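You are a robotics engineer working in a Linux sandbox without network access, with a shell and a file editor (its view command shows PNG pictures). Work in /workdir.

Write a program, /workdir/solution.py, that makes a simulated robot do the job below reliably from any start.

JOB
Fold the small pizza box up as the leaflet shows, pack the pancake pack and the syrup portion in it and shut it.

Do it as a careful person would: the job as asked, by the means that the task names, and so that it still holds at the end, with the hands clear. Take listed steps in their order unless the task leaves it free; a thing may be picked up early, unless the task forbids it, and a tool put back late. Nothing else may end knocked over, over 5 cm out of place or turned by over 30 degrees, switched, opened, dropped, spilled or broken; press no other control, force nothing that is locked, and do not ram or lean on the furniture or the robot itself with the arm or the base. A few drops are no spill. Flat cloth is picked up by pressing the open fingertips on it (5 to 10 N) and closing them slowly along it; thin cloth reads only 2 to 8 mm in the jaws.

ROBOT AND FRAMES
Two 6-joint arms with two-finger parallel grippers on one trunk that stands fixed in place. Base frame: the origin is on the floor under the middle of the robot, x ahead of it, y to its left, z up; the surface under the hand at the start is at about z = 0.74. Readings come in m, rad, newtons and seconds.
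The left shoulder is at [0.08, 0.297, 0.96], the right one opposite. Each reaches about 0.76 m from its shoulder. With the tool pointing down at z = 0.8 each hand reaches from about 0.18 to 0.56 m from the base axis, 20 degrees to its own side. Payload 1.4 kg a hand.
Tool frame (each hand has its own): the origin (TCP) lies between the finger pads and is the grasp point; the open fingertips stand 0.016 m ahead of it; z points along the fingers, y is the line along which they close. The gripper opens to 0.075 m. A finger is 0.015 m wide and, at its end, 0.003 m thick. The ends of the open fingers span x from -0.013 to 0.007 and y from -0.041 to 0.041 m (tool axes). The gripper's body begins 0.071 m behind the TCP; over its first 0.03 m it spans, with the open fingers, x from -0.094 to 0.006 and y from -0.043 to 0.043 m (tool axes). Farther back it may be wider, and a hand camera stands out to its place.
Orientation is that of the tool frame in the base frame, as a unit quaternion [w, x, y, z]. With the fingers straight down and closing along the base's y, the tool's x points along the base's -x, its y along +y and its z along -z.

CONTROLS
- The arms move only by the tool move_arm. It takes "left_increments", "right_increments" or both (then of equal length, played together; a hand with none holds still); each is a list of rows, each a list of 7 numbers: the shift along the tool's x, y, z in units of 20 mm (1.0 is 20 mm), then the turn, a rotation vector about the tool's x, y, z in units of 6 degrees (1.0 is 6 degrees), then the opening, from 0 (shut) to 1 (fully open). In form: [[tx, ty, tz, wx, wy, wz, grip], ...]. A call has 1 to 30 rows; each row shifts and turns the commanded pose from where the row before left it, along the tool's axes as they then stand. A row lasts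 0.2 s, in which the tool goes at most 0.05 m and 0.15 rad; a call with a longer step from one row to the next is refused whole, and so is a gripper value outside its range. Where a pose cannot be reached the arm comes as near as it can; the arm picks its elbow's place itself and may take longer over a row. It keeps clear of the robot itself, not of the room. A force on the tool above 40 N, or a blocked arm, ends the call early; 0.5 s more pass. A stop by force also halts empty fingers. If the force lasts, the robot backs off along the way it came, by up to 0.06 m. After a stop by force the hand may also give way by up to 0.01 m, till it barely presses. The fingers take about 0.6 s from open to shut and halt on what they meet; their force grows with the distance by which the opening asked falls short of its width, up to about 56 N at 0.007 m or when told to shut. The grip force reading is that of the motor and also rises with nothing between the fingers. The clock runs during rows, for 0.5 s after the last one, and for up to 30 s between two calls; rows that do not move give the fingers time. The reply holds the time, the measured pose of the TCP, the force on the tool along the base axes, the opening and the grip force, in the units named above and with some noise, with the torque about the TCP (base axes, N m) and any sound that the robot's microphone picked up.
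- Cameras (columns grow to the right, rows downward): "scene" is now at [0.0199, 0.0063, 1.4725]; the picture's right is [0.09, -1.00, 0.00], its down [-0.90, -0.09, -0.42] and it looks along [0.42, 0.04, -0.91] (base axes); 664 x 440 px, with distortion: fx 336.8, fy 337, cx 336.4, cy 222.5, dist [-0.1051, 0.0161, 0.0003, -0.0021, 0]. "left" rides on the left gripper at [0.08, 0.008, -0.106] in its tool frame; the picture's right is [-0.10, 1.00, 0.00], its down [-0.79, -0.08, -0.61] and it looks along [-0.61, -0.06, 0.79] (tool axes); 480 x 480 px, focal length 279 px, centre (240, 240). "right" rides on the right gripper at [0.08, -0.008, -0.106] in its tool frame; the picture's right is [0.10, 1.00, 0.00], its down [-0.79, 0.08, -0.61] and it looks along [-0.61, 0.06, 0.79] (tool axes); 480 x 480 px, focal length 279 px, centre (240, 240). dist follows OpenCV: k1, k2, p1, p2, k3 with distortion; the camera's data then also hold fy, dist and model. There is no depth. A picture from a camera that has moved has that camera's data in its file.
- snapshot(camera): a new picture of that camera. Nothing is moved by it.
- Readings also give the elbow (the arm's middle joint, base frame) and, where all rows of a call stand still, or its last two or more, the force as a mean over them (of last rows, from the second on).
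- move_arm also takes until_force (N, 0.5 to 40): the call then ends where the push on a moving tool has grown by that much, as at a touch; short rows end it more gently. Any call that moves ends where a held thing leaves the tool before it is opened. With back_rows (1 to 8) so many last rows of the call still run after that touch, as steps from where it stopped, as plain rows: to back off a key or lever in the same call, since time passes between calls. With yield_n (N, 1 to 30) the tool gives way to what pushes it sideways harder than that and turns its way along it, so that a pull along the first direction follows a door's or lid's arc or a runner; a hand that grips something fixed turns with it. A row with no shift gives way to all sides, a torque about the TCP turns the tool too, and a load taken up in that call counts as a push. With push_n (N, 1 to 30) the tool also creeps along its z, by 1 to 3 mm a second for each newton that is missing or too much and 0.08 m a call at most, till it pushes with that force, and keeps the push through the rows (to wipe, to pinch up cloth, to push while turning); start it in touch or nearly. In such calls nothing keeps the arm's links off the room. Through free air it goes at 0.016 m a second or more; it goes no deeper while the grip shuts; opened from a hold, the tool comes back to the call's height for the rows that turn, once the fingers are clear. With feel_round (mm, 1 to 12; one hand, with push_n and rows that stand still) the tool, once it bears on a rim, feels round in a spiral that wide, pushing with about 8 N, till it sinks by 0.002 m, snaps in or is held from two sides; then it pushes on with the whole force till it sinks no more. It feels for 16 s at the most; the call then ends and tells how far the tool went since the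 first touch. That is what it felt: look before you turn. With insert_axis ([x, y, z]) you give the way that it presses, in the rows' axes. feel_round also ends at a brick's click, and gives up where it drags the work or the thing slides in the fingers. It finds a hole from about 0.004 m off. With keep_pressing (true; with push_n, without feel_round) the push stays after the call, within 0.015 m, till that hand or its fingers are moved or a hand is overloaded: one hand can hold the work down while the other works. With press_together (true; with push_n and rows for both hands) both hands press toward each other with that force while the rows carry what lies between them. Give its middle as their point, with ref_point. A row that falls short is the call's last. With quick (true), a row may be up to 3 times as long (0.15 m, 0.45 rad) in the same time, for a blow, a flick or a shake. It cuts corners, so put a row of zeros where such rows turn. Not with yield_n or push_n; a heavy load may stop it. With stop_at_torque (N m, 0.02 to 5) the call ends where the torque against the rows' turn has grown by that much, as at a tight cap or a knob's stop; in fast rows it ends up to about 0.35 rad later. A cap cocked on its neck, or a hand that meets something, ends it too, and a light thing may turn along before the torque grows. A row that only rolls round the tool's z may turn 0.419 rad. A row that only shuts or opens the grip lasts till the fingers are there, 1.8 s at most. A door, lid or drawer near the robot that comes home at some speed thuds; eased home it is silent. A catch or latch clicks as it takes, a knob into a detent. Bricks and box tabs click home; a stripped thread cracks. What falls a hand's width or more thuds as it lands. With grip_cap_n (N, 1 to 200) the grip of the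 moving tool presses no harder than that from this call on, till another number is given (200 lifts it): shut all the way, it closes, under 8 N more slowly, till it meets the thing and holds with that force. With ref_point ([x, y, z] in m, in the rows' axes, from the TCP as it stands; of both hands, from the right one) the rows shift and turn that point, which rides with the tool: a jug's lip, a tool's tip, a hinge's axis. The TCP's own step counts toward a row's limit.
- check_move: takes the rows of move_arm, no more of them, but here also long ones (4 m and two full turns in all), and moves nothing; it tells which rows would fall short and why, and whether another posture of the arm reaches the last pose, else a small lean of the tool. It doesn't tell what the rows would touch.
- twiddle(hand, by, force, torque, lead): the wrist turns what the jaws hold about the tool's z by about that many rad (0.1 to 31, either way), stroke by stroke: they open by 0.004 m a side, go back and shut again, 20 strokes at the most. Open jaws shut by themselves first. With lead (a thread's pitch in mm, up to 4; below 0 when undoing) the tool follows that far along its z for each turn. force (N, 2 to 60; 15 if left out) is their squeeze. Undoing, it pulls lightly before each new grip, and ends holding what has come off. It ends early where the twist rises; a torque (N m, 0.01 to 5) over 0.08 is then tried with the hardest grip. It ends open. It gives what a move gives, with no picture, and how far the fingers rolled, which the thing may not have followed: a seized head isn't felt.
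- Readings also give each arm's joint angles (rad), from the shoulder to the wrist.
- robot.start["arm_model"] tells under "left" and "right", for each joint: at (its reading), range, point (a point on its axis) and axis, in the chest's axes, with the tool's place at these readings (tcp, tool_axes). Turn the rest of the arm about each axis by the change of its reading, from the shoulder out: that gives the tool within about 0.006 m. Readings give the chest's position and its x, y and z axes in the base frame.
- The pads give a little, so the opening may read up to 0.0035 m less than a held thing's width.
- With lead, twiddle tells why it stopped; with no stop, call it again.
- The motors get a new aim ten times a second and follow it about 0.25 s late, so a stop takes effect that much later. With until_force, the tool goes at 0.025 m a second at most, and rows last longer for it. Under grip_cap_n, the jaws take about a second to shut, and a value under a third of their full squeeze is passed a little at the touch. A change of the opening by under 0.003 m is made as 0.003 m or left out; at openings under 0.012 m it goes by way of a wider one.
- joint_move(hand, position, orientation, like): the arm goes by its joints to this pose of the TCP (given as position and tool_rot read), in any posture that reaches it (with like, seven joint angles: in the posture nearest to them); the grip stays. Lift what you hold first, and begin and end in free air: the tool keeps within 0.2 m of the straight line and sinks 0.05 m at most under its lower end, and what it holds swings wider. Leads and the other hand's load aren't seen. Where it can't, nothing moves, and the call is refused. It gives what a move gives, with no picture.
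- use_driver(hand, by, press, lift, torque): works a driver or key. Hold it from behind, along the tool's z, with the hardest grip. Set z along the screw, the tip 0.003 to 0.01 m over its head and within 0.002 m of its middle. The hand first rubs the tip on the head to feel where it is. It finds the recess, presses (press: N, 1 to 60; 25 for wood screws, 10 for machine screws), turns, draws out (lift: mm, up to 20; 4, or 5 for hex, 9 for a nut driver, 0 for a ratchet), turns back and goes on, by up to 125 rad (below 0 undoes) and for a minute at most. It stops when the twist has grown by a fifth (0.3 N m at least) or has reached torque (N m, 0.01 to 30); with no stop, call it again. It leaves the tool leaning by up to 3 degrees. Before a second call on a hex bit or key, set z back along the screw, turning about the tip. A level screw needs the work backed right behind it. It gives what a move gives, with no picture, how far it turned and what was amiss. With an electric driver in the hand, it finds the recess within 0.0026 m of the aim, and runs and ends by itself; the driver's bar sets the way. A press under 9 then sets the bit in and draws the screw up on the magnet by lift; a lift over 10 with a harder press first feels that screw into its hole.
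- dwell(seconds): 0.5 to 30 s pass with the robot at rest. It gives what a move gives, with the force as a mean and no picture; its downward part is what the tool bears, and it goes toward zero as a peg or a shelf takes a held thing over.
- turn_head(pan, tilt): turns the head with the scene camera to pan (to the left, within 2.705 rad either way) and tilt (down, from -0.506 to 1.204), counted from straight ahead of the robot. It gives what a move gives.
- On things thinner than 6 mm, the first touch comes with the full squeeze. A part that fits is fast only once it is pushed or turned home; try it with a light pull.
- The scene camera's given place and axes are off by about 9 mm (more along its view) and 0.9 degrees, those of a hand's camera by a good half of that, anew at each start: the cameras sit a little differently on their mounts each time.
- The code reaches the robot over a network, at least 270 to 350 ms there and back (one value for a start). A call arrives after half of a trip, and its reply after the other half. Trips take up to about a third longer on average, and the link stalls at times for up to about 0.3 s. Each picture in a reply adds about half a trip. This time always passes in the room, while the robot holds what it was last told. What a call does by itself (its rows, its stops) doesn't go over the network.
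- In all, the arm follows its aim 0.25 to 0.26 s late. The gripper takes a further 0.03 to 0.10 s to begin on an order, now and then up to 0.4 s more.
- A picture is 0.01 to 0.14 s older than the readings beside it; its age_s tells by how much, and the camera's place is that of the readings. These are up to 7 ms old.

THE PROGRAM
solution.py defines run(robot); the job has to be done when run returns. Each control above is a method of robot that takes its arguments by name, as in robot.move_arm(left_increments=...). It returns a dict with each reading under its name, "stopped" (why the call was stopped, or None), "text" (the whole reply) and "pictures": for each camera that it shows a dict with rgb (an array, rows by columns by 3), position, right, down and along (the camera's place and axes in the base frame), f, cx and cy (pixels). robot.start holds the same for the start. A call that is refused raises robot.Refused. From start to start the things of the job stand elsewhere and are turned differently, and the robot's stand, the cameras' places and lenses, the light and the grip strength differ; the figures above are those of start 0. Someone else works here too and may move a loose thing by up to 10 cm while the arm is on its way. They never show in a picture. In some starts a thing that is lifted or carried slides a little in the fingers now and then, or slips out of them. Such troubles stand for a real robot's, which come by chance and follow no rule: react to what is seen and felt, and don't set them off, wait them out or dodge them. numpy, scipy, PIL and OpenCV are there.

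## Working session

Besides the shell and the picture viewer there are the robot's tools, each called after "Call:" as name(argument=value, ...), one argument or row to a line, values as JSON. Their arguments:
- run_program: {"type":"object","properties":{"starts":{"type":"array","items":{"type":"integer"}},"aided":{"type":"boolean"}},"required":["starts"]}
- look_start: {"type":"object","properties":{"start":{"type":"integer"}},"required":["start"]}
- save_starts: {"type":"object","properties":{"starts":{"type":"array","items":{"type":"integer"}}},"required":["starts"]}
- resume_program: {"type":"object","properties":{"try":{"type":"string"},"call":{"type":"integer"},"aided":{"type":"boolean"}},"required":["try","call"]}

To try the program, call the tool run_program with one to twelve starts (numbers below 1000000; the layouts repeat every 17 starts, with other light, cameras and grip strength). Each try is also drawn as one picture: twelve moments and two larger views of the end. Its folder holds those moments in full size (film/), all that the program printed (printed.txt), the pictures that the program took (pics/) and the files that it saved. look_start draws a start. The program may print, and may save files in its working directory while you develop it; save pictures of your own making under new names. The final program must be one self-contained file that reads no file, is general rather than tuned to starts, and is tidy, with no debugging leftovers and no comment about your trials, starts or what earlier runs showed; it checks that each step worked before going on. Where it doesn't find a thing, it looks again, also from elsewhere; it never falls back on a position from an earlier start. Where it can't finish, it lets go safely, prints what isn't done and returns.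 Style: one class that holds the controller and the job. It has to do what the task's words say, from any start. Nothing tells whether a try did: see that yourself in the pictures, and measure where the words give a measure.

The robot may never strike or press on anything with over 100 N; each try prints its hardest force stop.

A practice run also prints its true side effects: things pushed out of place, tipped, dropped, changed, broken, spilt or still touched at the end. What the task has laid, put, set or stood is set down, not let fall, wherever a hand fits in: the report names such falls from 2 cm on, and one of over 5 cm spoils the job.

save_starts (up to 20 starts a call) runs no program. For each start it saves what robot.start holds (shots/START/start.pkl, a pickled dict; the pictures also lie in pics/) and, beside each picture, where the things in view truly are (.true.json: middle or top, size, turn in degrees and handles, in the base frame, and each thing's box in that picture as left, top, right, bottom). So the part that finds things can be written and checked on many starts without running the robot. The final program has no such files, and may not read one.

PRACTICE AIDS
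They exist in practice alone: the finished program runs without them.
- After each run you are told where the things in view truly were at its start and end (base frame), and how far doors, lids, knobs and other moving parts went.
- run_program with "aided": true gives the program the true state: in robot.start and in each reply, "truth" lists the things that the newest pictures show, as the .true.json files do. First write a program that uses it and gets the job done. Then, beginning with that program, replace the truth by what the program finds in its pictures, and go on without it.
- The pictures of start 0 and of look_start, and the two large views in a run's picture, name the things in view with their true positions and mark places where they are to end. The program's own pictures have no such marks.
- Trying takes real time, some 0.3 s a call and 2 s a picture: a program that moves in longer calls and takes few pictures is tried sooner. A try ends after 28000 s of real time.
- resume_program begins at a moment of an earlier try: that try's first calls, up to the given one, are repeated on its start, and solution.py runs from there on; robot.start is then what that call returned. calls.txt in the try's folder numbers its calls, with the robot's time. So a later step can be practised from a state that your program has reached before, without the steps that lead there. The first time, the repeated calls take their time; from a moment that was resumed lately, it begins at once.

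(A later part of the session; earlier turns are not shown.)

```bash
cd /workdir; cat d2/a_geom.py d2/b_path.py d2/c_card.py d2/d_ctl.py
```

```text
"""Folds a small pizza box, packs it and shuts it. Lengths are in mm, angles in degrees unless named rad."""
import collections
import contextlib
import itertools

import cv2
import numpy as np
from scipy.optimize import least_squares
from scipy.sparse import coo_matrix
from scipy.sparse.csgraph import dijkstra
from scipy.spatial import cKDTree
from scipy.spatial.transform import Rotation

X, Y, Z = np.eye(3)
TABLE = 740.0


def vec(*v):
    return np.array(v, float)


def unit(v):
    return v / (np.linalg.norm(v, axis=-1, keepdims=True) + 1e-12)


def expm(rad):
    return Rotation.from_rotvec(np.reshape(rad, (-1, 3))).as_matrix().reshape(*np.shape(rad), 3)


def logm(R):
    return Rotation.from_matrix(R).as_rotvec()


def turn(axis, deg):
    return expm(np.multiply.outer(np.radians(deg), axis))


def wrap(deg):
    return (deg + 180) % 360 - 180


def down(heading, pitch=0, roll=0):
    """Tool axes with the fingers down, leaning by pitch toward heading and by roll to its left."""
    return turn(Z, heading) @ turn(Y, -pitch) @ turn(X, roll) @ np.diag([-1.0, 1, -1])


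def apply(R, v):
    return (R @ v[..., None])[..., 0]


# ---- The arms. Joint angles are counted from: upper arm upright, forearm and tool straight ahead.
FOOT = {"left": vec(60, 300, 960), "right": vec(60, -300, 960)}
SHOULDER, UPPER, FORE, WRIST = vec(20, 0, 0), vec(0, 0, 264), vec(245, 0, 60), vec(74, 0, 0)
HAND = vec(44, 0, 182.3)  # from the wrist to between the fingertips, in tool axes
TIP = vec(0, 0, 16)  # from the TCP to the same place
TOOL_AHEAD = np.array([[0.0, 0, 1], [0, 1, 0], [-1, 0, 0]])
LIMITS = np.radians([[-145, -88, -88, -88, -88, -118], [145, 118, 85, 88, 88, 118]])
STIFFNESS = vec(80, 80, 80, 10, 10, 10) * 1000  # N mm per rad
# Spheres round the arm: link (upper arm, forearm, wrist, hand from the fingertips), centre, radius.
# The first ones are the hand as the robot sees it when it keeps clear of itself, the last ones the hand as it is.
HULL = np.array([
    (3, -51, 0, -143, 33), (3, -25, 0, -88, 51), (3, -81, 55, -86, 9), (3, -81, -55, -86, 9), (3, 76, 0, -140, 20),
    (3, -11, 27, -37, 19), (3, -11, -27, -37, 19),
    (0, 0, 0, 60, 48), (0, 0, 0, 160, 48), (0, 4, 0, 278, 61), (1, 32, 0, 54, 45), (1, 101, 0, 53, 48), (1, 182, 0, 67, 57),
    (1, 242, 0, 60, 50), (2, 34, 0, 10, 40), (2, 62, 0, 56, 46), (2, 55, 0, 8, 46),
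    (3, -46, 0, -150, 35), (3, -48, 0, -112, 32), (3, -90, 30, -104, 18), (3, -90, -30, -104, 18),
    (3, -45, 32, -102, 15), (3, -45, -32, -102, 15), (3, -5, 32, -100, 13), (3, -5, -32, -100, 13),
    (3, 88, 0, -131, 25), (3, 40, 0, -142, 12), (3, -20, 0, -68, 20)], float)
GUARDED, SOLID = slice(0, 17), slice(7, None)
FINGERS = np.array([(0, 1, -6, 7), (-6, 4, -28, 11), (-14, 8, -52, 16), (-42, 16, -84, 12)], float)  # from the jaw's face
RADII = np.r_[HULL[:, 4], FINGERS[:, 3], FINGERS[:, 3]]


def forward(hand, q):
    """Places and axes of the four links, and the joints' points and axes, for joint angles q (rad)."""
    about = lambda axis, i: expm(q[..., i, None] * axis)
    trunk = about(Z, 0)
    upper = trunk @ about(Y, 1)
    fore = upper @ about(Y, 2)
    wrist = fore @ about(Y, 3)
    tool = wrist @ about(Z, 4) @ about(X, 5) @ TOOL_AHEAD
    p1 = FOOT[hand] + trunk @ SHOULDER
    p2 = p1 + upper @ UPPER
    p3 = p2 + fore @ FORE
    p4 = p3 + wrist @ WRIST
    links = [(p1, upper), (p2, fore), (p3, wrist), (p4 + tool @ HAND, tool)]
    points = np.stack([FOOT[hand] + 0 * p1, p1, p2, p3, p4, p4], -2)
    axes = np.stack([trunk[..., 2]] + [trunk[..., 1]] * 3 + [wrist[..., 2], tool[..., 2]], -2)
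    return links, points, axes


def inverse(hand, p, R):
    """Joint angles (rad) for a fingertip pose, and how many mm the stretched arm has to spare."""
    w = p - R @ HAND - FOOT[hand]
    q1 = np.arctan2(w[..., 1], w[..., 0])
    M = expm(-q1[..., None] * Z) @ R @ TOOL_AHEAD.T
    pitch = np.arctan2(-M[..., 2, 0], M[..., 0, 0])
    r = np.hypot(w[..., 0], w[..., 1]) - SHOULDER[0] - WRIST[0] * np.cos(pitch)
    z = w[..., 2] + WRIST[0] * np.sin(pitch)
    a, b, d = UPPER[2], np.linalg.norm(FORE), np.hypot(r, z)
    q2 = np.arctan2(r, z) - np.arccos(np.clip((a * a + d * d - b * b) / (2 * a * d), -1, 1))
    q3 = np.arccos(np.clip((d * d - a * a - b * b) / (2 * a * b), -1, 1)) - np.arctan2(FORE[0], FORE[2])
    q5, q6 = np.arcsin(np.clip(M[..., 1, 0], -1, 1)), np.arctan2(-M[..., 1, 2], M[..., 1, 1])
    return np.stack([q1, q2, q3, pitch - q2 - q3, q5, q6], -1), a + b - d


def wound_up(hand, q, wrench):
    """The joint angles to command so that the soft arm, held at q, bears on the work with this force and moment."""
    (*_, (tip, _)), points, axes = forward(hand, q)
    return q + (apply(np.cross(axes, tip[..., None, :] - points), wrench[..., :3]) + apply(axes, wrench[..., 3:])) / STIFFNESS


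def hull(hand, p, R, width):
    """The centres of the spheres round the arm and its fingers."""
    links = forward(hand, inverse(hand, p, R)[0])[0][:3] + [(p, R)]
    balls = [links[int(s[0])][0] + links[int(s[0])][1] @ s[1:4] for s in HULL]
    balls += [p + R @ (s[:3] * (1, side, 1)) + R[..., 1] * side * np.asarray(width)[..., None] / 2 for side in (1, -1) for s in FINGERS]
    return np.stack(balls, -2)


# An arm's flaws are the shifts of its foot, its joints' readings (rad) and its fingertips. Besides, it leans and sags.
USUAL_FLAWS = {hand: np.r_[2, -2 * side, -0.8, np.radians([0, -0.5, 0.55, 0, 0, 0]), 0, 0, 0] for hand, side in (("left", 1), ("right", -1))}
LEAN, SAG = turn(Y, -0.88), np.radians([0, 0.25, 0.05, 0.53, 0.64, 1.72]) / 1000


def sag(hand, q):
    (*_, (p, R)), points, axes = forward(hand, q)
    return SAG * (np.cross((p + R @ vec(-30, 0, -110))[..., None, :] - points, -9.81 * Z) * axes).sum(-1)


def true_pose(hand, flaws, p, R):
    """Where the fingertips truly are when they are read at this pose."""
    q = inverse(hand, p, R)[0]
    p, R = forward(hand, q + flaws[3:9] + sag(hand, q))[0][3]
    return FOOT[hand] + flaws[:3] + (p + R @ flaws[9:] - FOOT[hand]) @ LEAN.T, LEAN @ R


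def motor_angles(hand, flaws, p, R):
    """The joint readings at which the fingertips truly have this pose, and the reach to spare."""
    R = LEAN.T @ R
    q, spare = inverse(hand, FOOT[hand] + (p - FOOT[hand] - flaws[:3]) @ LEAN - R @ flaws[9:], R)
    return q - flaws[3:9] - sag(hand, q), spare

def step(p=None, R=None, **more):
    """A waypoint: the point `at` of the tool goes to p (or by `by`), bearing on the work with F and M."""
    return {k: v for k, v in dict(more, p=p, R=R).items() if v is not None}


def mirroring(axes):
    return vec(1, np.sign(np.linalg.det(axes)), 1)


def sample(start, steps, frame):
    """Rows (fingertip place, axes, wrench, opening) in the room for waypoints in a frame, which may be a mirrored one."""
    origin, axes = frame
    p, R, wrench, width = start
    rows, mirror = [], mirroring(axes)
    for s in steps:
        at = mirror * s.get("at", 0)
        R1 = axes @ s["R"] * mirror if "R" in s else R
        a = p + R @ at
        b = origin + axes @ s["p"] if "p" in s else a + axes @ s.get("by", 0 * X)
        force = axes @ s.get("F", 0 * X)
        wrench1 = np.r_[force, np.cross(R1 @ at, force) + mirror[1] * axes @ s.get("M", 0 * X)]
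        width, spin = s.get("width", width), logm(R.T @ R1)
        n = s.get("rows") or int(np.ceil(max(1, np.linalg.norm(b - a) / s.get("speed", 40), np.linalg.norm(spin) / 0.12,
                                             np.linalg.norm(force - wrench[:3]) / 4)))
        share = np.arange(1, n + 1)[:, None] / n
        for u, Q in zip(share, R @ expm(share * spin)):
            rows.append((a + (b - a) * u - Q @ at, Q, wrench + (wrench1 - wrench) * u, width))
        p, R, wrench, width = rows[-1]
    return rows


def columns(rows, n, which=range(4)):
    """Rows as arrays, the last one repeated till there are n."""
    return [np.array([row[i] for row in rows + rows[-1:] * (n - len(rows))]) for i in which]


def extremes(rows, n=9):
    """The few rows that differ most from each other."""
    marks = np.array([np.r_[p, 200 * R[:, 2], 100 * R[:, 1], 5 * wrench[:3]] for p, R, wrench, _ in rows])
    chosen, gaps = [], np.linalg.norm(marks - marks.mean(0), axis=1)
    for _ in range(min(n, len(rows))):
        chosen.append(gaps.argmax())
        gaps = np.linalg.norm(marks[:, None] - marks[chosen], axis=2).min(1)
    return [rows[i] for i in chosen]


def hinge(out, angle):
    """Direction along a panel that has risen by angle from pointing `out`, and its upper face's normal."""
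    c, s = np.cos(np.radians(angle)), np.sin(np.radians(angle))
    return out * c + Z * s, Z * c - out * s


ROOM = (0 * X, np.eye(3))
HANDS = ("left", "right")
OPEN = 75.0
TRAY_GRIP, SOFT_GRIP = 20, 5  # newtons
# The sides from which a hand's camera is aimed at things: swing, pitch and roll.
VIEWPOINTS = (0, 10, 0), (60, 10, 0), (35, 28, -25), (0, 10, -35), (-60, 10, 0), (-35, 28, 25), (0, 10, 35), (0, -15, 0), (0, 35, 0)
INSET = 19  # how far inside a crease a finger pins the card


# A manoeuvre: the hand that does it, a function that gives the parts of its path, that function's choices of arguments,
# and how many of the parts are done while the other hand holds the box (None for all).
Way = collections.namedtuple("Way", "hand make options held", defaults=[None])


def product(*choices):
    return list(itertools.product(*choices))


class Mishap(Exception):
    """A step went wrong and may be tried again."""


class Unfinished(Exception):
    """The job cannot go on."""


# ---- The blank. Its frame has x toward the right side, y toward the lid and z up from the table.
def mirrored(points):
    return [(-x, y) for x, y in reversed(points)]


def symmetric(points):
    return points + mirrored(points)


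SIDE = [(81.5, -83.2), (132.1, -83.2), (132.1, 83.2), (81.5, 83.2)]
BACK_EAR = [(84.5, 83.2), (130.2, 83.2), (130.2, 123), (120, 142), (84.5, 142)]
FRONT_EAR = [(x, -y) for x, y in reversed(BACK_EAR)]
WING = [(77.2, 144), (88, 147.5), (98, 155), (109, 170), (119.5, 192), (119.5, 277), (77.2, 293)]
# For each panel: the one it hangs on, a point of its crease, the way it points when flat, and its outline.
PANELS = {
    "floor": (None, None, None, symmetric([(81.5, -86.5), (81.5, 86.5)])),
    "RS": ("floor", (81.5, 0), X, SIDE), "LS": ("floor", (-81.5, 0), -X, mirrored(SIDE)),
    "RF": ("RS", (0, -83.2), -Y, FRONT_EAR), "LF": ("LS", (0, -83.2), -Y, mirrored(FRONT_EAR)),
    "RB": ("RS", (0, 83.2), Y, BACK_EAR), "LB": ("LS", (0, 83.2), Y, mirrored(BACK_EAR)),
    "FW": ("floor", (0, -86.5), -Y, symmetric([(82.5, -137.5), (82.5, -86.5)])),
    "WT": ("FW", (0, -137.5), -Y, symmetric([(78.5, -144.4), (78.5, -137.5)])),
    "IW": ("WT", (0, -144.4), -Y, symmetric([(27, -192.4), (28, -195.4), (60, -195.4), (61.5, -192.4), (75.5, -192.4), (78.5, -144.4)])),
    "BW": ("floor", (0, 86.5), Y, symmetric([(81.5, 86.5), (81.5, 137.6)])),
    "LID": ("BW", (0, 137.6), Y, symmetric([(77.2, 137.6), (77.2, 300.7)])),
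    "RW": ("LID", (77.2, 0), X, WING), "LW": ("LID", (-77.2, 0), -X, mirrored(WING)),
    "FL": ("LID", (0, 300.7), Y, symmetric([(71, 300.7), (60, 343)]))}


def placements(angle, box):
    """Where each panel's flat coordinates go, as a shift and a rotation, for these crease angles."""
    placed = {"floor": box}
    for name, (parent, point, out, _) in PANELS.items():
        if parent:
            (t, R), p, Q = placed[parent], vec(*point, 1.5), turn(np.cross(out, Z), angle[name])
            placed[name] = t + R @ (p - Q @ p), R @ Q
    return placed


def scatter(outline, gap=14):
    """Points all over a convex outline."""
    corners = np.c_[outline, np.full(len(outline), 1.5)]
    rim = np.concatenate([np.linspace(a, b, 2 + int(np.linalg.norm(b - a) / gap))[:-1] for a, b in zip(corners, np.roll(corners, -1, 0))])
    grid = np.mgrid[-140:140:2 * gap, -200:350:2 * gap, 1.5:2].reshape(3, -1).T
    return np.r_[rim, [p for p in grid if cv2.pointPolygonTest(np.float32(outline), p[:2], False) > 0] or rim[:1]]


CARD = {name: scatter(panel[3]) for name, panel in PANELS.items()}

class PizzaBoxJob:
    def __init__(self, robot):
        self.robot, self.reply = robot, robot.start
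        self.flaws = dict(USUAL_FLAWS)
        self.skew = {name: np.zeros(6) for name in ("scene", *HANDS)}  # true less given pose of each camera
        self.front, self.back = HANDS  # the hands at the front wall's end and at the lid's
        self.leaflet = self.edge = None
        self.clicks, self.share, self.locked, self.inset = 0, 1, False, INSET
        self.worked = set()  # the creases that have been bent
        self.wanted = None  # the thing that is being fetched
        self.tray = None  # the waypoint at which the front hand holds the front wall, while it does
        self.box, self.angle = ROOM, dict.fromkeys(CREASES, 0.0)
        self.things, self.packed = {}, {}  # the poses of those on the table, and of those in the box in its frame
        self.command, self.aim, self.mount, self.unsure = {}, {}, {}, set()
        for hand in HANDS:
            self.adopt(hand)
            (p, R), (c, C) = self.read(hand), given_pose(robot.start["pictures"][hand])
            self.mount[hand] = (c - p) @ R, R.T @ C

    # ---- Moving the arms

    def read(self, hand):
        w, *xyz = self.reply[hand + "_tool_rot"]
        R = Rotation.from_quat([*xyz, w]).as_matrix()
        return 1000 * vec(*self.reply[hand + "_position"]) + R @ TIP, R

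    def width(self, hand):
        return 1000 * self.reply[hand + "_grip_width"]

    def pose(self, hand):
        return true_pose(hand, self.flaws[hand], *self.read(hand))

    def tip(self, hand):
        """Where a hand's fingertips are in the box's frame."""
        return (self.pose(hand)[0] - self.box[0]) @ self.box[1]

    def adopt(self, hand):
        width = self.aim[hand][3] if hand in self.aim else min(OPEN, self.width(hand))
        self.command[hand] = self.read(hand)
        self.aim[hand] = (*self.pose(hand), np.zeros(6), width)

    def room(self, poses):
        """How many mm the arms keep from their limits, each other and what stands around, along the poses' last axis."""
        room, balls, n = {}, [], len(HULL)
        off_plate = lambda b: (np.hypot(np.maximum(b[..., 0] - 170, 0), np.maximum(b[..., 2] - 866, 0)) - RADII)[..., GUARDED].min(-1)
        for hand, (p, R, wrench, width) in poses.items():
            q, spare = motor_angles(hand, self.flaws[hand], p, R)
            b = hull(hand, p, R, width)
            balls.append(b[..., GUARDED, :])
            room[hand, "reach"] = 3 * spare
            room[hand, "joints"] = 150 * np.minimum(q - LIMITS[0], LIMITS[1] - q).min(-1)
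            room[hand, "table"] = (b[..., 2] - TABLE - RADII)[..., 7:n - 1].min(-1)
            room[hand, "plate"] = off_plate(b)
            if np.abs(wrench[..., :3]).max() > 5:
                q = wound_up(hand, q, wrench)
                beyond = forward(hand, q)[0][3]
                room[hand, "force"] = np.minimum(off_plate(hull(hand, *beyond, width)), 8 + 150 * np.minimum(q - LIMITS[0], LIMITS[1] - q).min(-1))
                room[hand, "strain"] = 125 - np.linalg.norm(beyond[0] - p, axis=-1)
            if self.leaflet:
                room[hand, "leaflet"] = (self.off_leaflet(b) - RADII)[..., SOLID].min(-1)
                room[hand, "edge"] = np.where(p[..., 2] < TABLE + 8, ((b[..., n::len(FINGERS), :] - self.edge[0]) @ self.edge[1]).min(-1), 99)
            for name in self.things.keys() - {self.wanted}:
                room[hand, name] = (self.off_thing(name, b) - RADII)[..., SOLID].min(-1)
        if len(balls) > 1:
            gaps = np.linalg.norm(balls[0][..., None, :] - balls[1][..., None, :, :], axis=-1)
            room["arms"] = (gaps - RADII[GUARDED] - RADII[GUARDED, None]).min((-1, -2))
        return {key: value.min(-1) for key, value in room.items()}

    def off_leaflet(self, points):
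        origin, axes, size = self.leaflet
        return np.linalg.norm(np.maximum(np.abs((points - origin) @ axes) - size, 0), axis=-1)

    def off_thing(self, name, points):
        (origin, axes), half = self.things[name], SIZES[name] / 2
        return np.linalg.norm(np.maximum(np.abs((points - origin) @ axes - half * Z) - half, 0), axis=-1)

    def margins(self, rows):
        """The room along rows for one or both hands, the other hand staying where it is."""
        n = max(map(len, rows.values()))
        room = self.room({hand: columns(rows.get(hand, [self.aim[hand]]), n) for hand in HANDS})
        return {key: value for key, value in room.items() if key == "arms" or key[0] in rows}

    def margin(self, rows):
        return min(self.margins(rows).values())

    def rows(self, hand, path, frame=None):
        """The rows of a path from its own first waypoint on."""
        return sample(self.aim[hand], [dict(path[0], rows=1)] + path[1:], frame or self.box)

    def move(self, hand, path, cap=200, tag="", **other):
        """Follows waypoints in the box's frame, the other hand keeping step with its own."""
        if not self.play({h: sample(self.aim[h], mine, self.box) for h, mine in {hand: path, **other}.items()}, cap, tag):
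            raise Mishap("a hand was stopped")

    def play(self, rows, cap=200, tag=""):
        """The soft joints are wound up beyond each pose by as much as gives the forces asked for."""
        self.audit(rows)
        n, goals = max(map(len, rows.values())), {}
        for hand, mine in rows.items():
            p, R, wrench, width = columns(mine, n)
            q = wound_up(hand, motor_angles(hand, self.flaws[hand], p, R)[0], wrench)
            goals[hand] = list(zip(*forward(hand, np.clip(q, *LIMITS))[0][3], np.minimum(width, OPEN)))
            self.aim[hand] = mine[-1]
        table = {hand: [] for hand in rows}
        for i in range(n):
            legs = {}
            for hand in rows:
                (p0, R0), (p1, R1, _) = self.command[hand], goals[hand][i]
                legs[hand] = p1 - R1 @ TIP - p0 + R0 @ TIP, logm(R0.T @ R1)
            k = 1 + int(max(max(np.linalg.norm(d) / 48, np.linalg.norm(w) / 0.145) for d, w in legs.values()))
            for hand, (d, w) in legs.items():
                for j in range(k):
                    shift = (self.command[hand][1] @ expm(w * j / k)).T @ d / k
                    table[hand].append([*map(float, np.r_[shift / 20, np.degrees(w) / k / 6, goals[hand][i][2] / OPEN])])
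                self.command[hand] = goals[hand][i][:2]
        for i in range(0, len(table[hand]), 30):
            self.reply = self.robot.move_arm(grip_cap_n=cap, **{h + "_increments": t[i:i + 30] for h, t in table.items()})
            self.clicks += "click" in self.reply.get("heard", "")
            halted = self.reply["stopped"] or any("out of reach" in key for key in self.reply)
            if halted:
                break
        self.show(rows, tag, halted)
        if halted:
            for hand in rows:
                self.adopt(hand)
                self.unsure.add(hand)
        return not halted

    def reseat(self, hand):
        """After a stop the command's whereabouts are lost; a move by the joints in free air sets it anew."""
        p, R = self.read(hand)
        *xyz, w = Rotation.from_matrix(R).as_quat()
        for shift in (10 * Z, 15 * X, 15 * np.sign(FOOT[hand][1]) * Y):
            try:
                self.reply = self.robot.joint_move(hand=hand, position=((p + shift - R @ TIP) / 1000).tolist(), orientation=[w, *xyz],
                                                   like=self.reply[hand + "_joint angles"])
            except self.robot.Refused:
                continue
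            self.adopt(hand)
            self.command[hand] = p + shift, R
            self.unsure.discard(hand)
            return

    def clearance(self, hand, rows):
        """For each row, how far the hand and the forearm stay from the card and the table."""
        card = np.concatenate([t + CARD[name] @ Q.T for name, (t, Q) in placements(self.angle, self.box).items()])
        balls = hull(hand, *columns(rows, len(rows), (0, 1, 3)))[:, SOLID]
        return (np.minimum(cKDTree(card).query(balls)[0], balls[..., 2] - TABLE) - RADII[SOLID]).min(1)

    def route(self, hand, start, end):
        """Rows through free air: away from the start, across by the joints, and in to the end."""
        rest = (*forward(hand, np.radians([0, 10, -10, 65, 0, 0]))[0][3], np.zeros(6), end[3])

        def across(a, b):
            q0, q1 = inverse(hand, *a[:2])[0], inverse(hand, *b[:2])[0]
            n = 2 + int(max(np.abs(q1 - q0).max() / 0.11, np.linalg.norm(b[0] - a[0]) / 38))
            return [(p, R, np.zeros(6), end[3]) for p, R in zip(*forward(hand, np.linspace(q0, q1, n)[1:])[0][3])]

        def exits(row):
            ways = [[step(by=up * Z - back * row[1][:, 2], speed=25)]
                    for up, back in ((0, 0), (30, 0), (0, 40), (70, 0), (40, 50), (120, 0), (0, 100), (80, 80), (180, 0))]
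            ways += [[step(by=-back * row[1][:, 2], speed=25), step(by=up * Z, speed=25)] for up, back in ((90, 70), (130, 110))]
            ways = [sample(row, way, ROOM) for way in ways]
            floor, room = min(self.clearance(hand, [row])[0], 25) - 6, min(self.margin({hand: [row]}), 10) - 6
            return [way for way in ways if self.clearance(hand, way).min() >= floor and self.margin({hand: way}) >= room] or ways[:1]

        options = [(leave, via, enter) for leave in exits(start) for enter in exits(end) for via in ([], [rest])]
        best = None
        for leave, via, enter in sorted(options, key=lambda o: len(o[0]) + 14 * len(o[1]) + len(o[2])):
            stops = [leave[-1], *via, enter[-1]]
            middle = sum((across(a, b) for a, b in zip(stops, stops[1:])), [])
            room = min(self.clearance(hand, middle).min() - 15, self.margin({hand: middle}))
            if best is None or room > best[0]:
                best = room, leave + middle + enter[-2::-1] + [end]
            if room >= 12:
                break
        self.note("route", round(best[0]), len(best[1])) if best[0] < 8 else 0
        return best[1]

    def travel(self, hand, goal, frame=None, cap=200):
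        if hand in self.unsure:
            if self.aim[hand][0][2] < TABLE + 75:
                self.play({hand: sample(self.aim[hand], [step(by=Z * (TABLE + 80 - self.aim[hand][0][2]))], ROOM)}, cap)
            self.reseat(hand)
        if not self.play({hand: self.route(hand, self.aim[hand], self.rows(hand, [goal], frame)[0])}, cap, "travel"):
            raise Mishap("the way is blocked")

    def park(self, *hands):
        for hand in hands:
            side = np.sign(FOOT[hand][1])
            goal = step(vec(270, 420 * side, 960), down(30 * side, 5), width=OPEN)
            if np.linalg.norm(self.aim[hand][0] - goal["p"]) > 25:
                self.travel(hand, goal, ROOM)
```

```bash
cd /workdir; cat d2/e_see.py d2/f_plan.py
```

```text
    # ---- Seeing

    def camera(self, name, given, flaws, skew):
        """The true pose of a camera from the given one."""
        p, R = given
        if name in HANDS:
            c, C = self.mount[name]
            p, R = true_pose(name, flaws[name], p - R @ C.T @ c, R @ C.T)
            p, R = p + R @ c, R @ C
        return p + R @ skew[name][:3], R @ expm(skew[name][3:])

    def look(self, name):
        picture = self.robot.snapshot(camera=name)["pictures"][name]
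        view = dict(picture, name=name, given=given_pose(picture))
        view["p"], view["R"] = self.camera(name, view["given"], self.flaws, self.skew)
        solids = []
        for hand in HANDS:
            (p, R), width = self.pose(hand), self.width(hand)
            solids += [p + (FINGER + width / 2 * Y) * (1, side, 1) @ R.T for side in (1, -1)] + [p + PALM @ R.T]
            if hand != name:
                solids += [c + (r + (3 if link == 3 else -7)) * BALL for c, (link, *_, r) in zip(hull(hand, p, R, width)[SOLID], HULL[SOLID])]
        if self.edge and name == "scene":
            solids.append(vec(90, 0, 845) + CUBE * (76, 420, 3))
        return develop(view, paint(view, solids))

    def survey(self):
        """Finds the flat blank with the arms out of the way. If its lid lies to the left, the job is done in mirror image."""
        flat, middle = slabs(ROOM, self.angle), (vec(420, 0, TABLE), np.eye(3))
        for pan, tilt in ((0.05, 1.12), (0.05, 0.95), (0.4, 1.1), (-0.3, 1.1)):
            self.reply = self.robot.turn_head(pan=pan, tilt=tilt)
            view = self.look("scene")
            pose = match(view, view["brown"], flat, middle, 600, np.arange(0, 360, 4))[1]
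            (origin, axes), _, share, _ = align([dict(view)], pose, self.angle, dict(box=(30, 8), scene=(7, 0.7)), (6, 4, 3, 2, 2))
            if share > 0.6:
                mirrored = axes[0, 0] > 0
                self.box = origin, axes * vec(-1 if mirrored else 1, 1, 1)
                self.front, self.back = HANDS[::-1] if mirrored else HANDS
                self.edge, self.leaflet = find_edge(view), find_leaflet(view)
                return view
        raise Unfinished("the blank is not to be seen")

    def vantage(self, hand, target, swing, pitch, roll, distance):
        """The waypoint in the room from which a hand's camera has the target above its fingers."""
        ray = target - FOOT[hand]
        R = down(np.degrees(np.arctan2(ray[1], ray[0])) + swing, pitch, roll)
        return step(target - R @ (self.mount[hand][0] + distance * unit(vec(-0.35, 0, 1))), R, width=OPEN)

    def visit(self, hand, targets, way):
        """Brings a hand's camera to one of the targets from a given side, if there is room for that."""
        for distance, target in itertools.product((230, 280, 330), targets):
            goal = self.vantage(hand, target, *way, distance)
            rows = self.rows(hand, [goal], ROOM)
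            if self.margin({hand: rows}) > 25 and self.clearance(hand, rows)[0] > 50:
                self.travel(hand, goal, ROOM)
                return True
        return False

    def tour(self, hand):
        """Pictures of the blank from many sides."""
        targets = sorted((self.box[0] + self.box[1] @ vec(x, y, 0) for x in (0, 60, -60) for y in (-70, 20, 110, 200)),
                         key=lambda p: np.linalg.norm(p - FOOT[hand] * (0, 0.5, 1) - 400 * X))
        views = [self.look(hand) for way in VIEWPOINTS if self.visit(hand, targets, way)]
        self.park(hand)
        return views

    def calibrate(self, views):
        """Finds the arms' flaws and the cameras' skew that explain where the views show the blank and the fingertips."""
        doubt = np.r_[6, 6, 9, [0.011] * 3, [3.3, 3.3, 6, 0.006, 0.006, 0.005] * 2,
                      np.tile(np.r_[8, 3, 1.3, np.radians([0.5, 0.15, 0.3, 1.9, 1.7, 2.8]), 1, 1.1, 1.1], 2), 30, 30, 0.1]
        tips = {hand: (FINGERTIP + self.width(hand) / 2 * Y) * np.array([(1, 1, 1), (1, -1, 1)]) for hand in HANDS}
        mine = {name: [view for view in views if view["name"] == name] for name in ("scene", *HANDS)}

        def unpack(x):
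            x = x * doubt
            flaws = {hand: USUAL_FLAWS[hand] + d for hand, d in zip(HANDS, x[18:42].reshape(2, 12))}
            return flaws, dict(zip(mine, x[:18].reshape(3, 6))), vec(*x[42:44], 0), expm(x[44] * Z)

        def predicted(name, given, flaws, skew, shift, spin):
            p, R = self.camera(name, given, flaws, skew)
            return self.box[0] + (p - self.box[0] - shift) @ spin, spin.T @ R

        def tip_pixels(hand, skew):
            c, C = self.mount[hand]
            return project(dict(mine[hand][0], p=c + C @ skew[:3], R=C @ expm(skew[3:])), tips[hand])

        def sighted(view, first):
            if first and view["name"] in HANDS:
                swivel(view, self.box)
                align([view], self.box, self.angle, {view["name"]: (25, 8)}, (20, 14, 10))
            *_, share, information = align([view], self.box, self.angle, {view["name"]: (25, 8)}, (7, 5, 3, 2, 2))
            spread = np.linalg.inv(information[-7:, -7:] + np.diag(vec(*[100] * 3, 1, 1, 1, 0.4) ** -2))[:6, :6] / 3
            weight = np.linalg.cholesky(np.linalg.inv(spread + np.diag(vec(*[0.4] * 3, *[0.0012] * 3) ** 2))).T
            return *view["given"], view["p"], view["R"], weight * (share > 0.6)

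        def misfits(x):
            model = unpack(x)
            errors = [(tip_pixels(hand, model[1][hand]) - seen[hand]).ravel() / 0.5 for hand in HANDS]
            for name, (c, C, p, R, weight) in sightings.items():
                c, C = predicted(name, (c, C), *model)
                error = apply(weight, np.c_[c - p, logm(C @ R.swapaxes(1, 2))])
                errors.append((error / (1 + (error ** 2).sum(1, keepdims=True) / 25) ** 0.25).ravel())
            return np.concatenate(errors + [x])

        x = np.zeros(len(doubt))
        light = {hand: np.percentile([view["light"] for view in mine[hand]], 80, axis=0) for hand in HANDS}
        seen = {hand: [fingertip(light[hand], guess) for guess in tip_pixels(hand, np.zeros(6))] for hand in HANDS}
        for first in (True, False):
            for view in views:
                view["p"], view["R"] = predicted(view["name"], view["given"], *unpack(x))
            sightings = {name: columns([sighted(view, first) for view in mine[name]], 0, range(5)) for name in mine}
            fit = least_squares(misfits, x, max_nfev=12)
            x = fit.x
        self.debug = fit.fun
        self.flaws, self.skew, shift, spin = unpack(x)
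        self.box = self.box[0] + shift, spin @ self.box[1]
        for hand in HANDS:
            self.aim[hand] = (*true_pose(hand, self.flaws[hand], *self.command[hand]), *self.aim[hand][2:])

    def clutter(self, view, but=None):
        """The pixels of the leaflet and of the things to pack."""
        origin, axes, size = self.leaflet
        things = self.things | {name: (self.box[0] + self.box[1] @ p, self.box[1] @ R) for name, (p, R) in self.packed.items()}
        solids = [origin + CUBE * (size + 8) @ axes.T] + [p + SKINS[name] @ R.T for name, (p, R) in things.items() if name != but]
        return cv2.dilate(paint(view, solids), np.ones((5, 5))) > 0

    def spot(self, name, view, pose, reach, in_box=False):
        """The score and the pose of a thing to pack in a view. It is warmer than the table, and both redder and paler than the card."""
        card, tint = paint(view, slabs(self.box, self.angle)), view["tint"]
        odd = np.where(cv2.dilate(card, np.ones((5, 5))), 0, (tint - 0.05) / 0.025)
        inside = (cv2.erode(card, np.ones((5, 5))) > 0) & np.isfinite(tint)
        if in_box and inside.any():
            odd[inside] = 8 * np.abs(tint[inside] / np.median(tint[inside]) - 1.05) - 3
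        odd = np.float32(np.where(self.clutter(view, name), 0, np.nan_to_num(np.clip(odd, -1, 1))))
        for reach, turns in ((reach, np.arange(0, 180, 9)), (25, np.arange(-12, 13, 3))):
            score, pose = match(view, odd, [SKINS[name]], pose, reach, turns if SIZES[name][0] > SIZES[name][1] else [0])
        return score, pose

    def bent(self):
        """The creases that have been worked and are free to move."""
        fixed = [*LOCKED] * bool(self.locked or self.tray) + ["RB", "LB"] * ("BW" in self.worked) + ["WT"]
        return [name for name in CREASES if name in self.worked and name not in fixed]

    def fit(self, views, expected, loose, start=None):
        """Fits the box to the views, searching through all angles of the loose creases. Returns how well it fits, the box and its angles."""
        spread = {name: 3 if name in self.bent() else 0.1 for name in CREASES} | dict.fromkeys(loose, 6) | {"WT": 0.5}
        spread.update(box=(25, 6), scene=(0.7, 0.07), left=(1.5, 0.4), right=(1.5, 0.4))
        box, angle, _, _ = align([dict(views[0])], start or self.box, expected, spread, (12, 8, 5, 3))
        for _ in range(2):
            for crease in loose:
                tried = angle[crease] + np.arange(-120, 120, 1.5 if crease in ("BW", "LID") else 3)
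                tried = [a for a in tried if LEAST.get(crease, -3) <= a <= MOST.get(crease, 95)] or [expected[crease]]
                angle[crease] = max(tried, key=lambda a: evidence(views, box, angle | {crease: a}, crease) - min(abs(a - expected[crease]) / 4, 7))
            copies = [dict(view) for view in views]
            box, angle, share, _ = align(copies, box, angle, spread | {"box": (4, 1.5)}, (5, 3, 2, 2) if loose else (9, 5, 3, 2, 2))
            if share > 0.93:
                break
        return share - 2 * np.mean([misfit(view, box, angle) for view in copies]), box, angle

    def perceive(self, views, loose):
        """Fits the box where it is expected. Failing that, seeks it all round, in the other shapes that it may have taken."""
        for view in views:
            view["clutter"] = self.clutter(view)
        best = self.fit(views, self.angle, loose)
        if best[0] < 0.85:
            shapes = LID_SHAPES if "BW" in self.bent() else FRONT_SHAPES if "FW" in self.bent() else []
            starts = []
            for shape in [{}] + shapes:
                angle = self.angle | shape
                found = match(views[0], np.where(views[0]["clutter"], 0, views[0]["brown"]), slabs(ROOM, angle), self.box, 170, np.arange(-42, 43, 6))[1]
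                for box in (self.box, found):
                    box, fitted, share, _ = align([dict(views[0])], box, angle, dict.fromkeys(shape, 8) | dict(box=(25, 6), scene=(0.7, 0.07)), (10, 6, 4, 3))
                    starts.append((share - 2 * misfit(views[0], box, fitted), fitted, box))
            for (_, angle, box), creases in itertools.product(sorted(starts, key=lambda start: -start[0])[:3], (self.bent(), [])):
                quality, *fit = self.fit(views, angle, creases, box)
                best = max(best, (quality - 0.04, *fit), key=lambda fit: fit[0])
                if best[0] > 0.85:
                    break
        return best

    def faces_box(self, hand):
        (p, R), (c, C) = self.pose(hand), self.mount[hand]
        local = (np.concatenate(slabs(self.box, self.angle)) - p - R @ c) @ R @ C
        return (np.abs(local[:, :2]).max(1) < 0.8 * local[:, 2]).mean() > 0.15

    def see(self, least=0.62, **guess):
        """Looks at the box and the things. The creases named have just been worked, and may stand near the angles given."""
        self.angle.update(guess)
        self.worked.update(guess)
        for _ in range(2):
            views = [self.look(name) for name in ("scene", *filter(self.faces_box, HANDS))]
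            self.share, box, angle = self.perceive(views, [name for name in guess if name != "WT"])
            if self.share > 0.72:
                break
        if self.share < least:
            raise Mishap("the box is not as expected")
        self.box, self.angle = box, angle
        for name, pose in self.things.items():
            score, pose = max((self.spot(name, view, pose, 130) for view in views), key=lambda found: found[0])
            if score > 0.58:
                self.things[name] = pose
        return views

    # ---- Choosing how to do a thing, and where on the table

    def choose(self, way, busy=None, enough=20):
        """The room, the option and the rows of the first option with enough room, else of the one with most.

        `busy` holds the rows that the other hand goes through meanwhile; the hand itself then counts as at its path's end.
        """
        best = -np.inf, None, None
        for option in way.options:
            rows = self.rows(way.hand, sum(way.make(*option), []))
            room = min(self.room({way.hand: columns(rows, 0)}).values())
            if busy and room > best[0]:
                mine = rows[-1:] if len(busy) > 1 else rows
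                room = min(room, self.room({way.hand: columns(mine, 0), self.other(way.hand): columns(busy, 0)})["arms"] + 8)
            if room > best[0]:
                best = room, option, rows
            if room >= enough:
                break
        return best

    def other(self, hand):
        return self.front if hand == self.back else self.back

    def room_for(self, work, hold=None):
        """The room for some manoeuvres of one hand and for the other hand's hold, and the rows of the former."""
        rooms, options, _ = zip(*map(self.choose, work))
        rows = sum((self.rows(way.hand, sum(way.make(*option)[:way.held], [])) for way, option in zip(work, options) if way.held != 0), [])
        return min(*rooms, self.choose(hold, rows)[0] if hold else 99), rows

    def approach(self, way, busy=None, cap=200):
        """Brings the hand to the start of a manoeuvre and gives its parts, made from a fresh look at things."""
        for _ in range(4):
            room, option, rows = self.choose(way, busy or [self.aim[self.other(way.hand)]])
            self.note("choose", round(room)) if room < 8 else 0
            if room < -12:
                raise Mishap("there is no room")
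            far = np.linalg.norm(rows[0][0] - self.aim[way.hand][0]) > 30
            self.travel(way.hand, way.make(*option)[0][0], cap=cap)
            if far:
                self.see()
            parts = way.make(*option)
            rows = self.rows(way.hand, sum(parts, []))
            if np.linalg.norm(rows[0][0] - self.aim[way.hand][0]) < 12 and self.margin({way.hand: rows}) > -20:
                return parts
        raise Mishap("things keep moving")

    def room_at(self, way, origins, axes, enough=30):
        """Roughly, the room for a manoeuvre with the box at each of many places."""
        best, mirror = np.full(len(origins), -99.0), mirroring(self.box[1])
        for option in way.options:
            left = best < enough
            if left.any():
                p, R, wrench, width = columns(extremes(self.rows(way.hand, sum(way.make(*option), []), ROOM)), 0)
                turned = lambda v: v @ axes[left].swapaxes(1, 2)
                p, wrench = origins[left, None] + turned(p), np.concatenate([turned(wrench[:, :3]), mirror[1] * turned(wrench[:, 3:])], -1)
                room = self.room({way.hand: (p, axes[left, None] @ R * mirror, wrench, np.broadcast_to(width, p.shape[:-1]))})
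                best[left] = np.maximum(best[left], np.min(list(room.values()), 0))
        return best

    def card_room(self, origins, axes):
        """How far the card keeps from the leaflet, the things and the robot, and its floor from the table's edge."""
        card = np.concatenate([t + CARD[name] @ Q.T for name, (t, Q) in placements(self.angle, ROOM).items()])
        card = origins[:, None] + card @ axes.swapaxes(1, 2)
        room = [self.off_leaflet(card), card[..., 0] - np.where(card[..., 2] > 830, 180, 105), (card[:, :len(CARD["floor"])] - self.edge[0]) @ self.edge[1] + 10]
        return np.min([part.min(1) for part in room + [self.off_thing(name, card) for name in self.things]], 0)

    def drags(self):
        """The holds with which the box can be slid: on the tray's front, on a raised side, or else on the flat card."""
        if self.tray:
            return [Way(self.front, lambda _: [[self.tray], []], [(None,)])]
        names = [name for name in ("RS", "LS") if self.angle[name] > 55] or [name for name in ("RS", "LS") if self.angle[name] > 15]
        drags = [Way(hand, lambda name, *how: side_grip(name, self.angle[name], *how), [(name, y * end, lean * end)])
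                 for name in names for hand, end in ((self.back, 1), (self.front, -1)) for y, lean in ((10, 15), (40, 28))]
        pins = [Way(hand, lambda *how: [pin(*how, 6, 60), UNPIN], [(vec(x, 30 * end, 3), down(-90 * end + swing, 15))])
                for hand, end in ((self.back, 1), (self.front, -1)) for x in (0, -45) for swing in (-40 * end, 0)]
        return [drag for drag in drags if self.choose(drag)[0] > 0] or [drag for drag in pins if self.choose(drag)[0] > 0]

    def better_place(self, jobs, enough):
        """A drag, and the places and turns through which it takes the box to more room; None if there is none.

        Each job is some work and a hold, and room for any one of them will do.
        """
        (origin, axes), here = self.box, max(self.room_for(*job)[0] for job in jobs)
        drags = here < enough and self.drags()
        if not drags:
            return None
        turns = 0 if isinstance(drags[0].options[0][0], np.ndarray) else 10
        grid = np.array(product(range(-13, 14), range(-12, 13), range(-turns, turns + 1)))
        origins, frames = origin + grid * (20, 25, 0), turn(Z, 8 * grid[:, 2]) @ axes
        near = (np.abs(origins * mirroring(axes) - (410, 70, TABLE)) < (135, 160, 1)).all(1) & (frames[:, 0, 0] < -0.68) | (np.abs(grid) < 2).all(1)
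        grid, origins, frames = grid[near], origins[near], frames[near]
        card, start = self.card_room(origins, frames), np.abs(grid).sum(1).argmin()
        a, b = cKDTree(grid).query_pairs(1.8, output_type="ndarray").T
        costs, before = [], []
        for drag in drags:
            p, R, wrench, width = self.rows(drag.hand, drag.make(*drag.options[0])[0], ROOM)[-1]
            reach = self.room_at(Way(drag.hand, lambda: [[step(p, R, width=width)]], [()]), origins, frames)
            toll = 0.45 + np.maximum(12 - card, 0) / 3 + np.maximum(12 - reach, 0) / 3
            graph = coo_matrix((np.linalg.norm(grid[a] - grid[b], axis=1) * (toll[a] + toll[b]) / 2, (a, b)), (len(grid),) * 2)
            for found, part in zip((costs, before), dijkstra(graph, False, start, True)):
                found.append(part)
        cost, best = np.min(costs, 0), (here + 2, None)
        for work, hold in jobs:
            room = np.minimum(card + 5, 30)
            for way in work + [hold] * bool(hold):
                left = room - cost > max(best[0], -40)
                room[~left] = -np.inf
                room[left] = np.minimum(room[left], self.room_at(way, origins[left], frames[left]))
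            for _ in range(24):
                i = (room - cost).argmax()
                if min(room[i], 20) - cost[i] > best[0]:
                    self.box = origins[i], frames[i]
                    best = max(best, (min(room[i], self.room_for(work, hold)[0], 20) - cost[i], i), key=lambda pair: pair[0])
                    room[np.abs(grid - grid[i]).max(1) < 2] = -np.inf
        self.box, route = (origin, axes), [best[1]]
        if best[1] is None:
            return None
        self.note("place", round(here), "->", round(best[0] + cost[best[1]]), "cost", round(cost[best[1]]), grid[best[1]])
        which = np.argmin(costs, 0)[best[1]]
        while route[-1] != start:
            route.append(before[which][route[-1]])
        return drags[which], origins[route[::-1]], 8 * grid[route[::-1], 2]

    def place(self, *jobs):
        """Slides the box over the table till there is room for one of these jobs."""
        for enough in (12, 4, 0, -5):
            found = self.better_place(jobs, enough)
            if not found:
                return
            drag, origins, spins = found
            hand, release = drag.hand, []
            self.park(self.other(hand))
            if not self.tray:
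                grip, release = self.approach(drag)
                self.move(hand, grip, tag="drag")
            (origin, axes), (p, R, wrench, width) = self.box, self.aim[hand]
            if np.linalg.norm(origin - origins[0]) < 15 and self.width(hand) > 0.8:
                stops = np.c_[origins, spins]
                stops = np.concatenate([np.linspace(a, b, 4)[1:] for a, b in zip(stops, stops[1:])] + [stops[-1:]] * 2)
                force = min(-3, wrench[2]) * (Z - 0.45 * unit(origins[-1] - origins[-2]))
                rows = [(goal + Q @ (p - origin), Q @ R, np.r_[force, 0 * Z], width) for goal, Q in zip(stops[:, :3], turn(Z, stops[:, 3]))]
                self.box = origins[-1], turn(Z, spins[-1]) @ axes
                if not self.play({hand: rows}, TRAY_GRIP if self.tray else 200, "slide"):
                    raise Mishap("the box is stuck")
            if release:
                self.move(hand, release)
            name = drag.options[0][0]
            self.see(**{name: max(35, self.angle[name])} if isinstance(name, str) else {})
```

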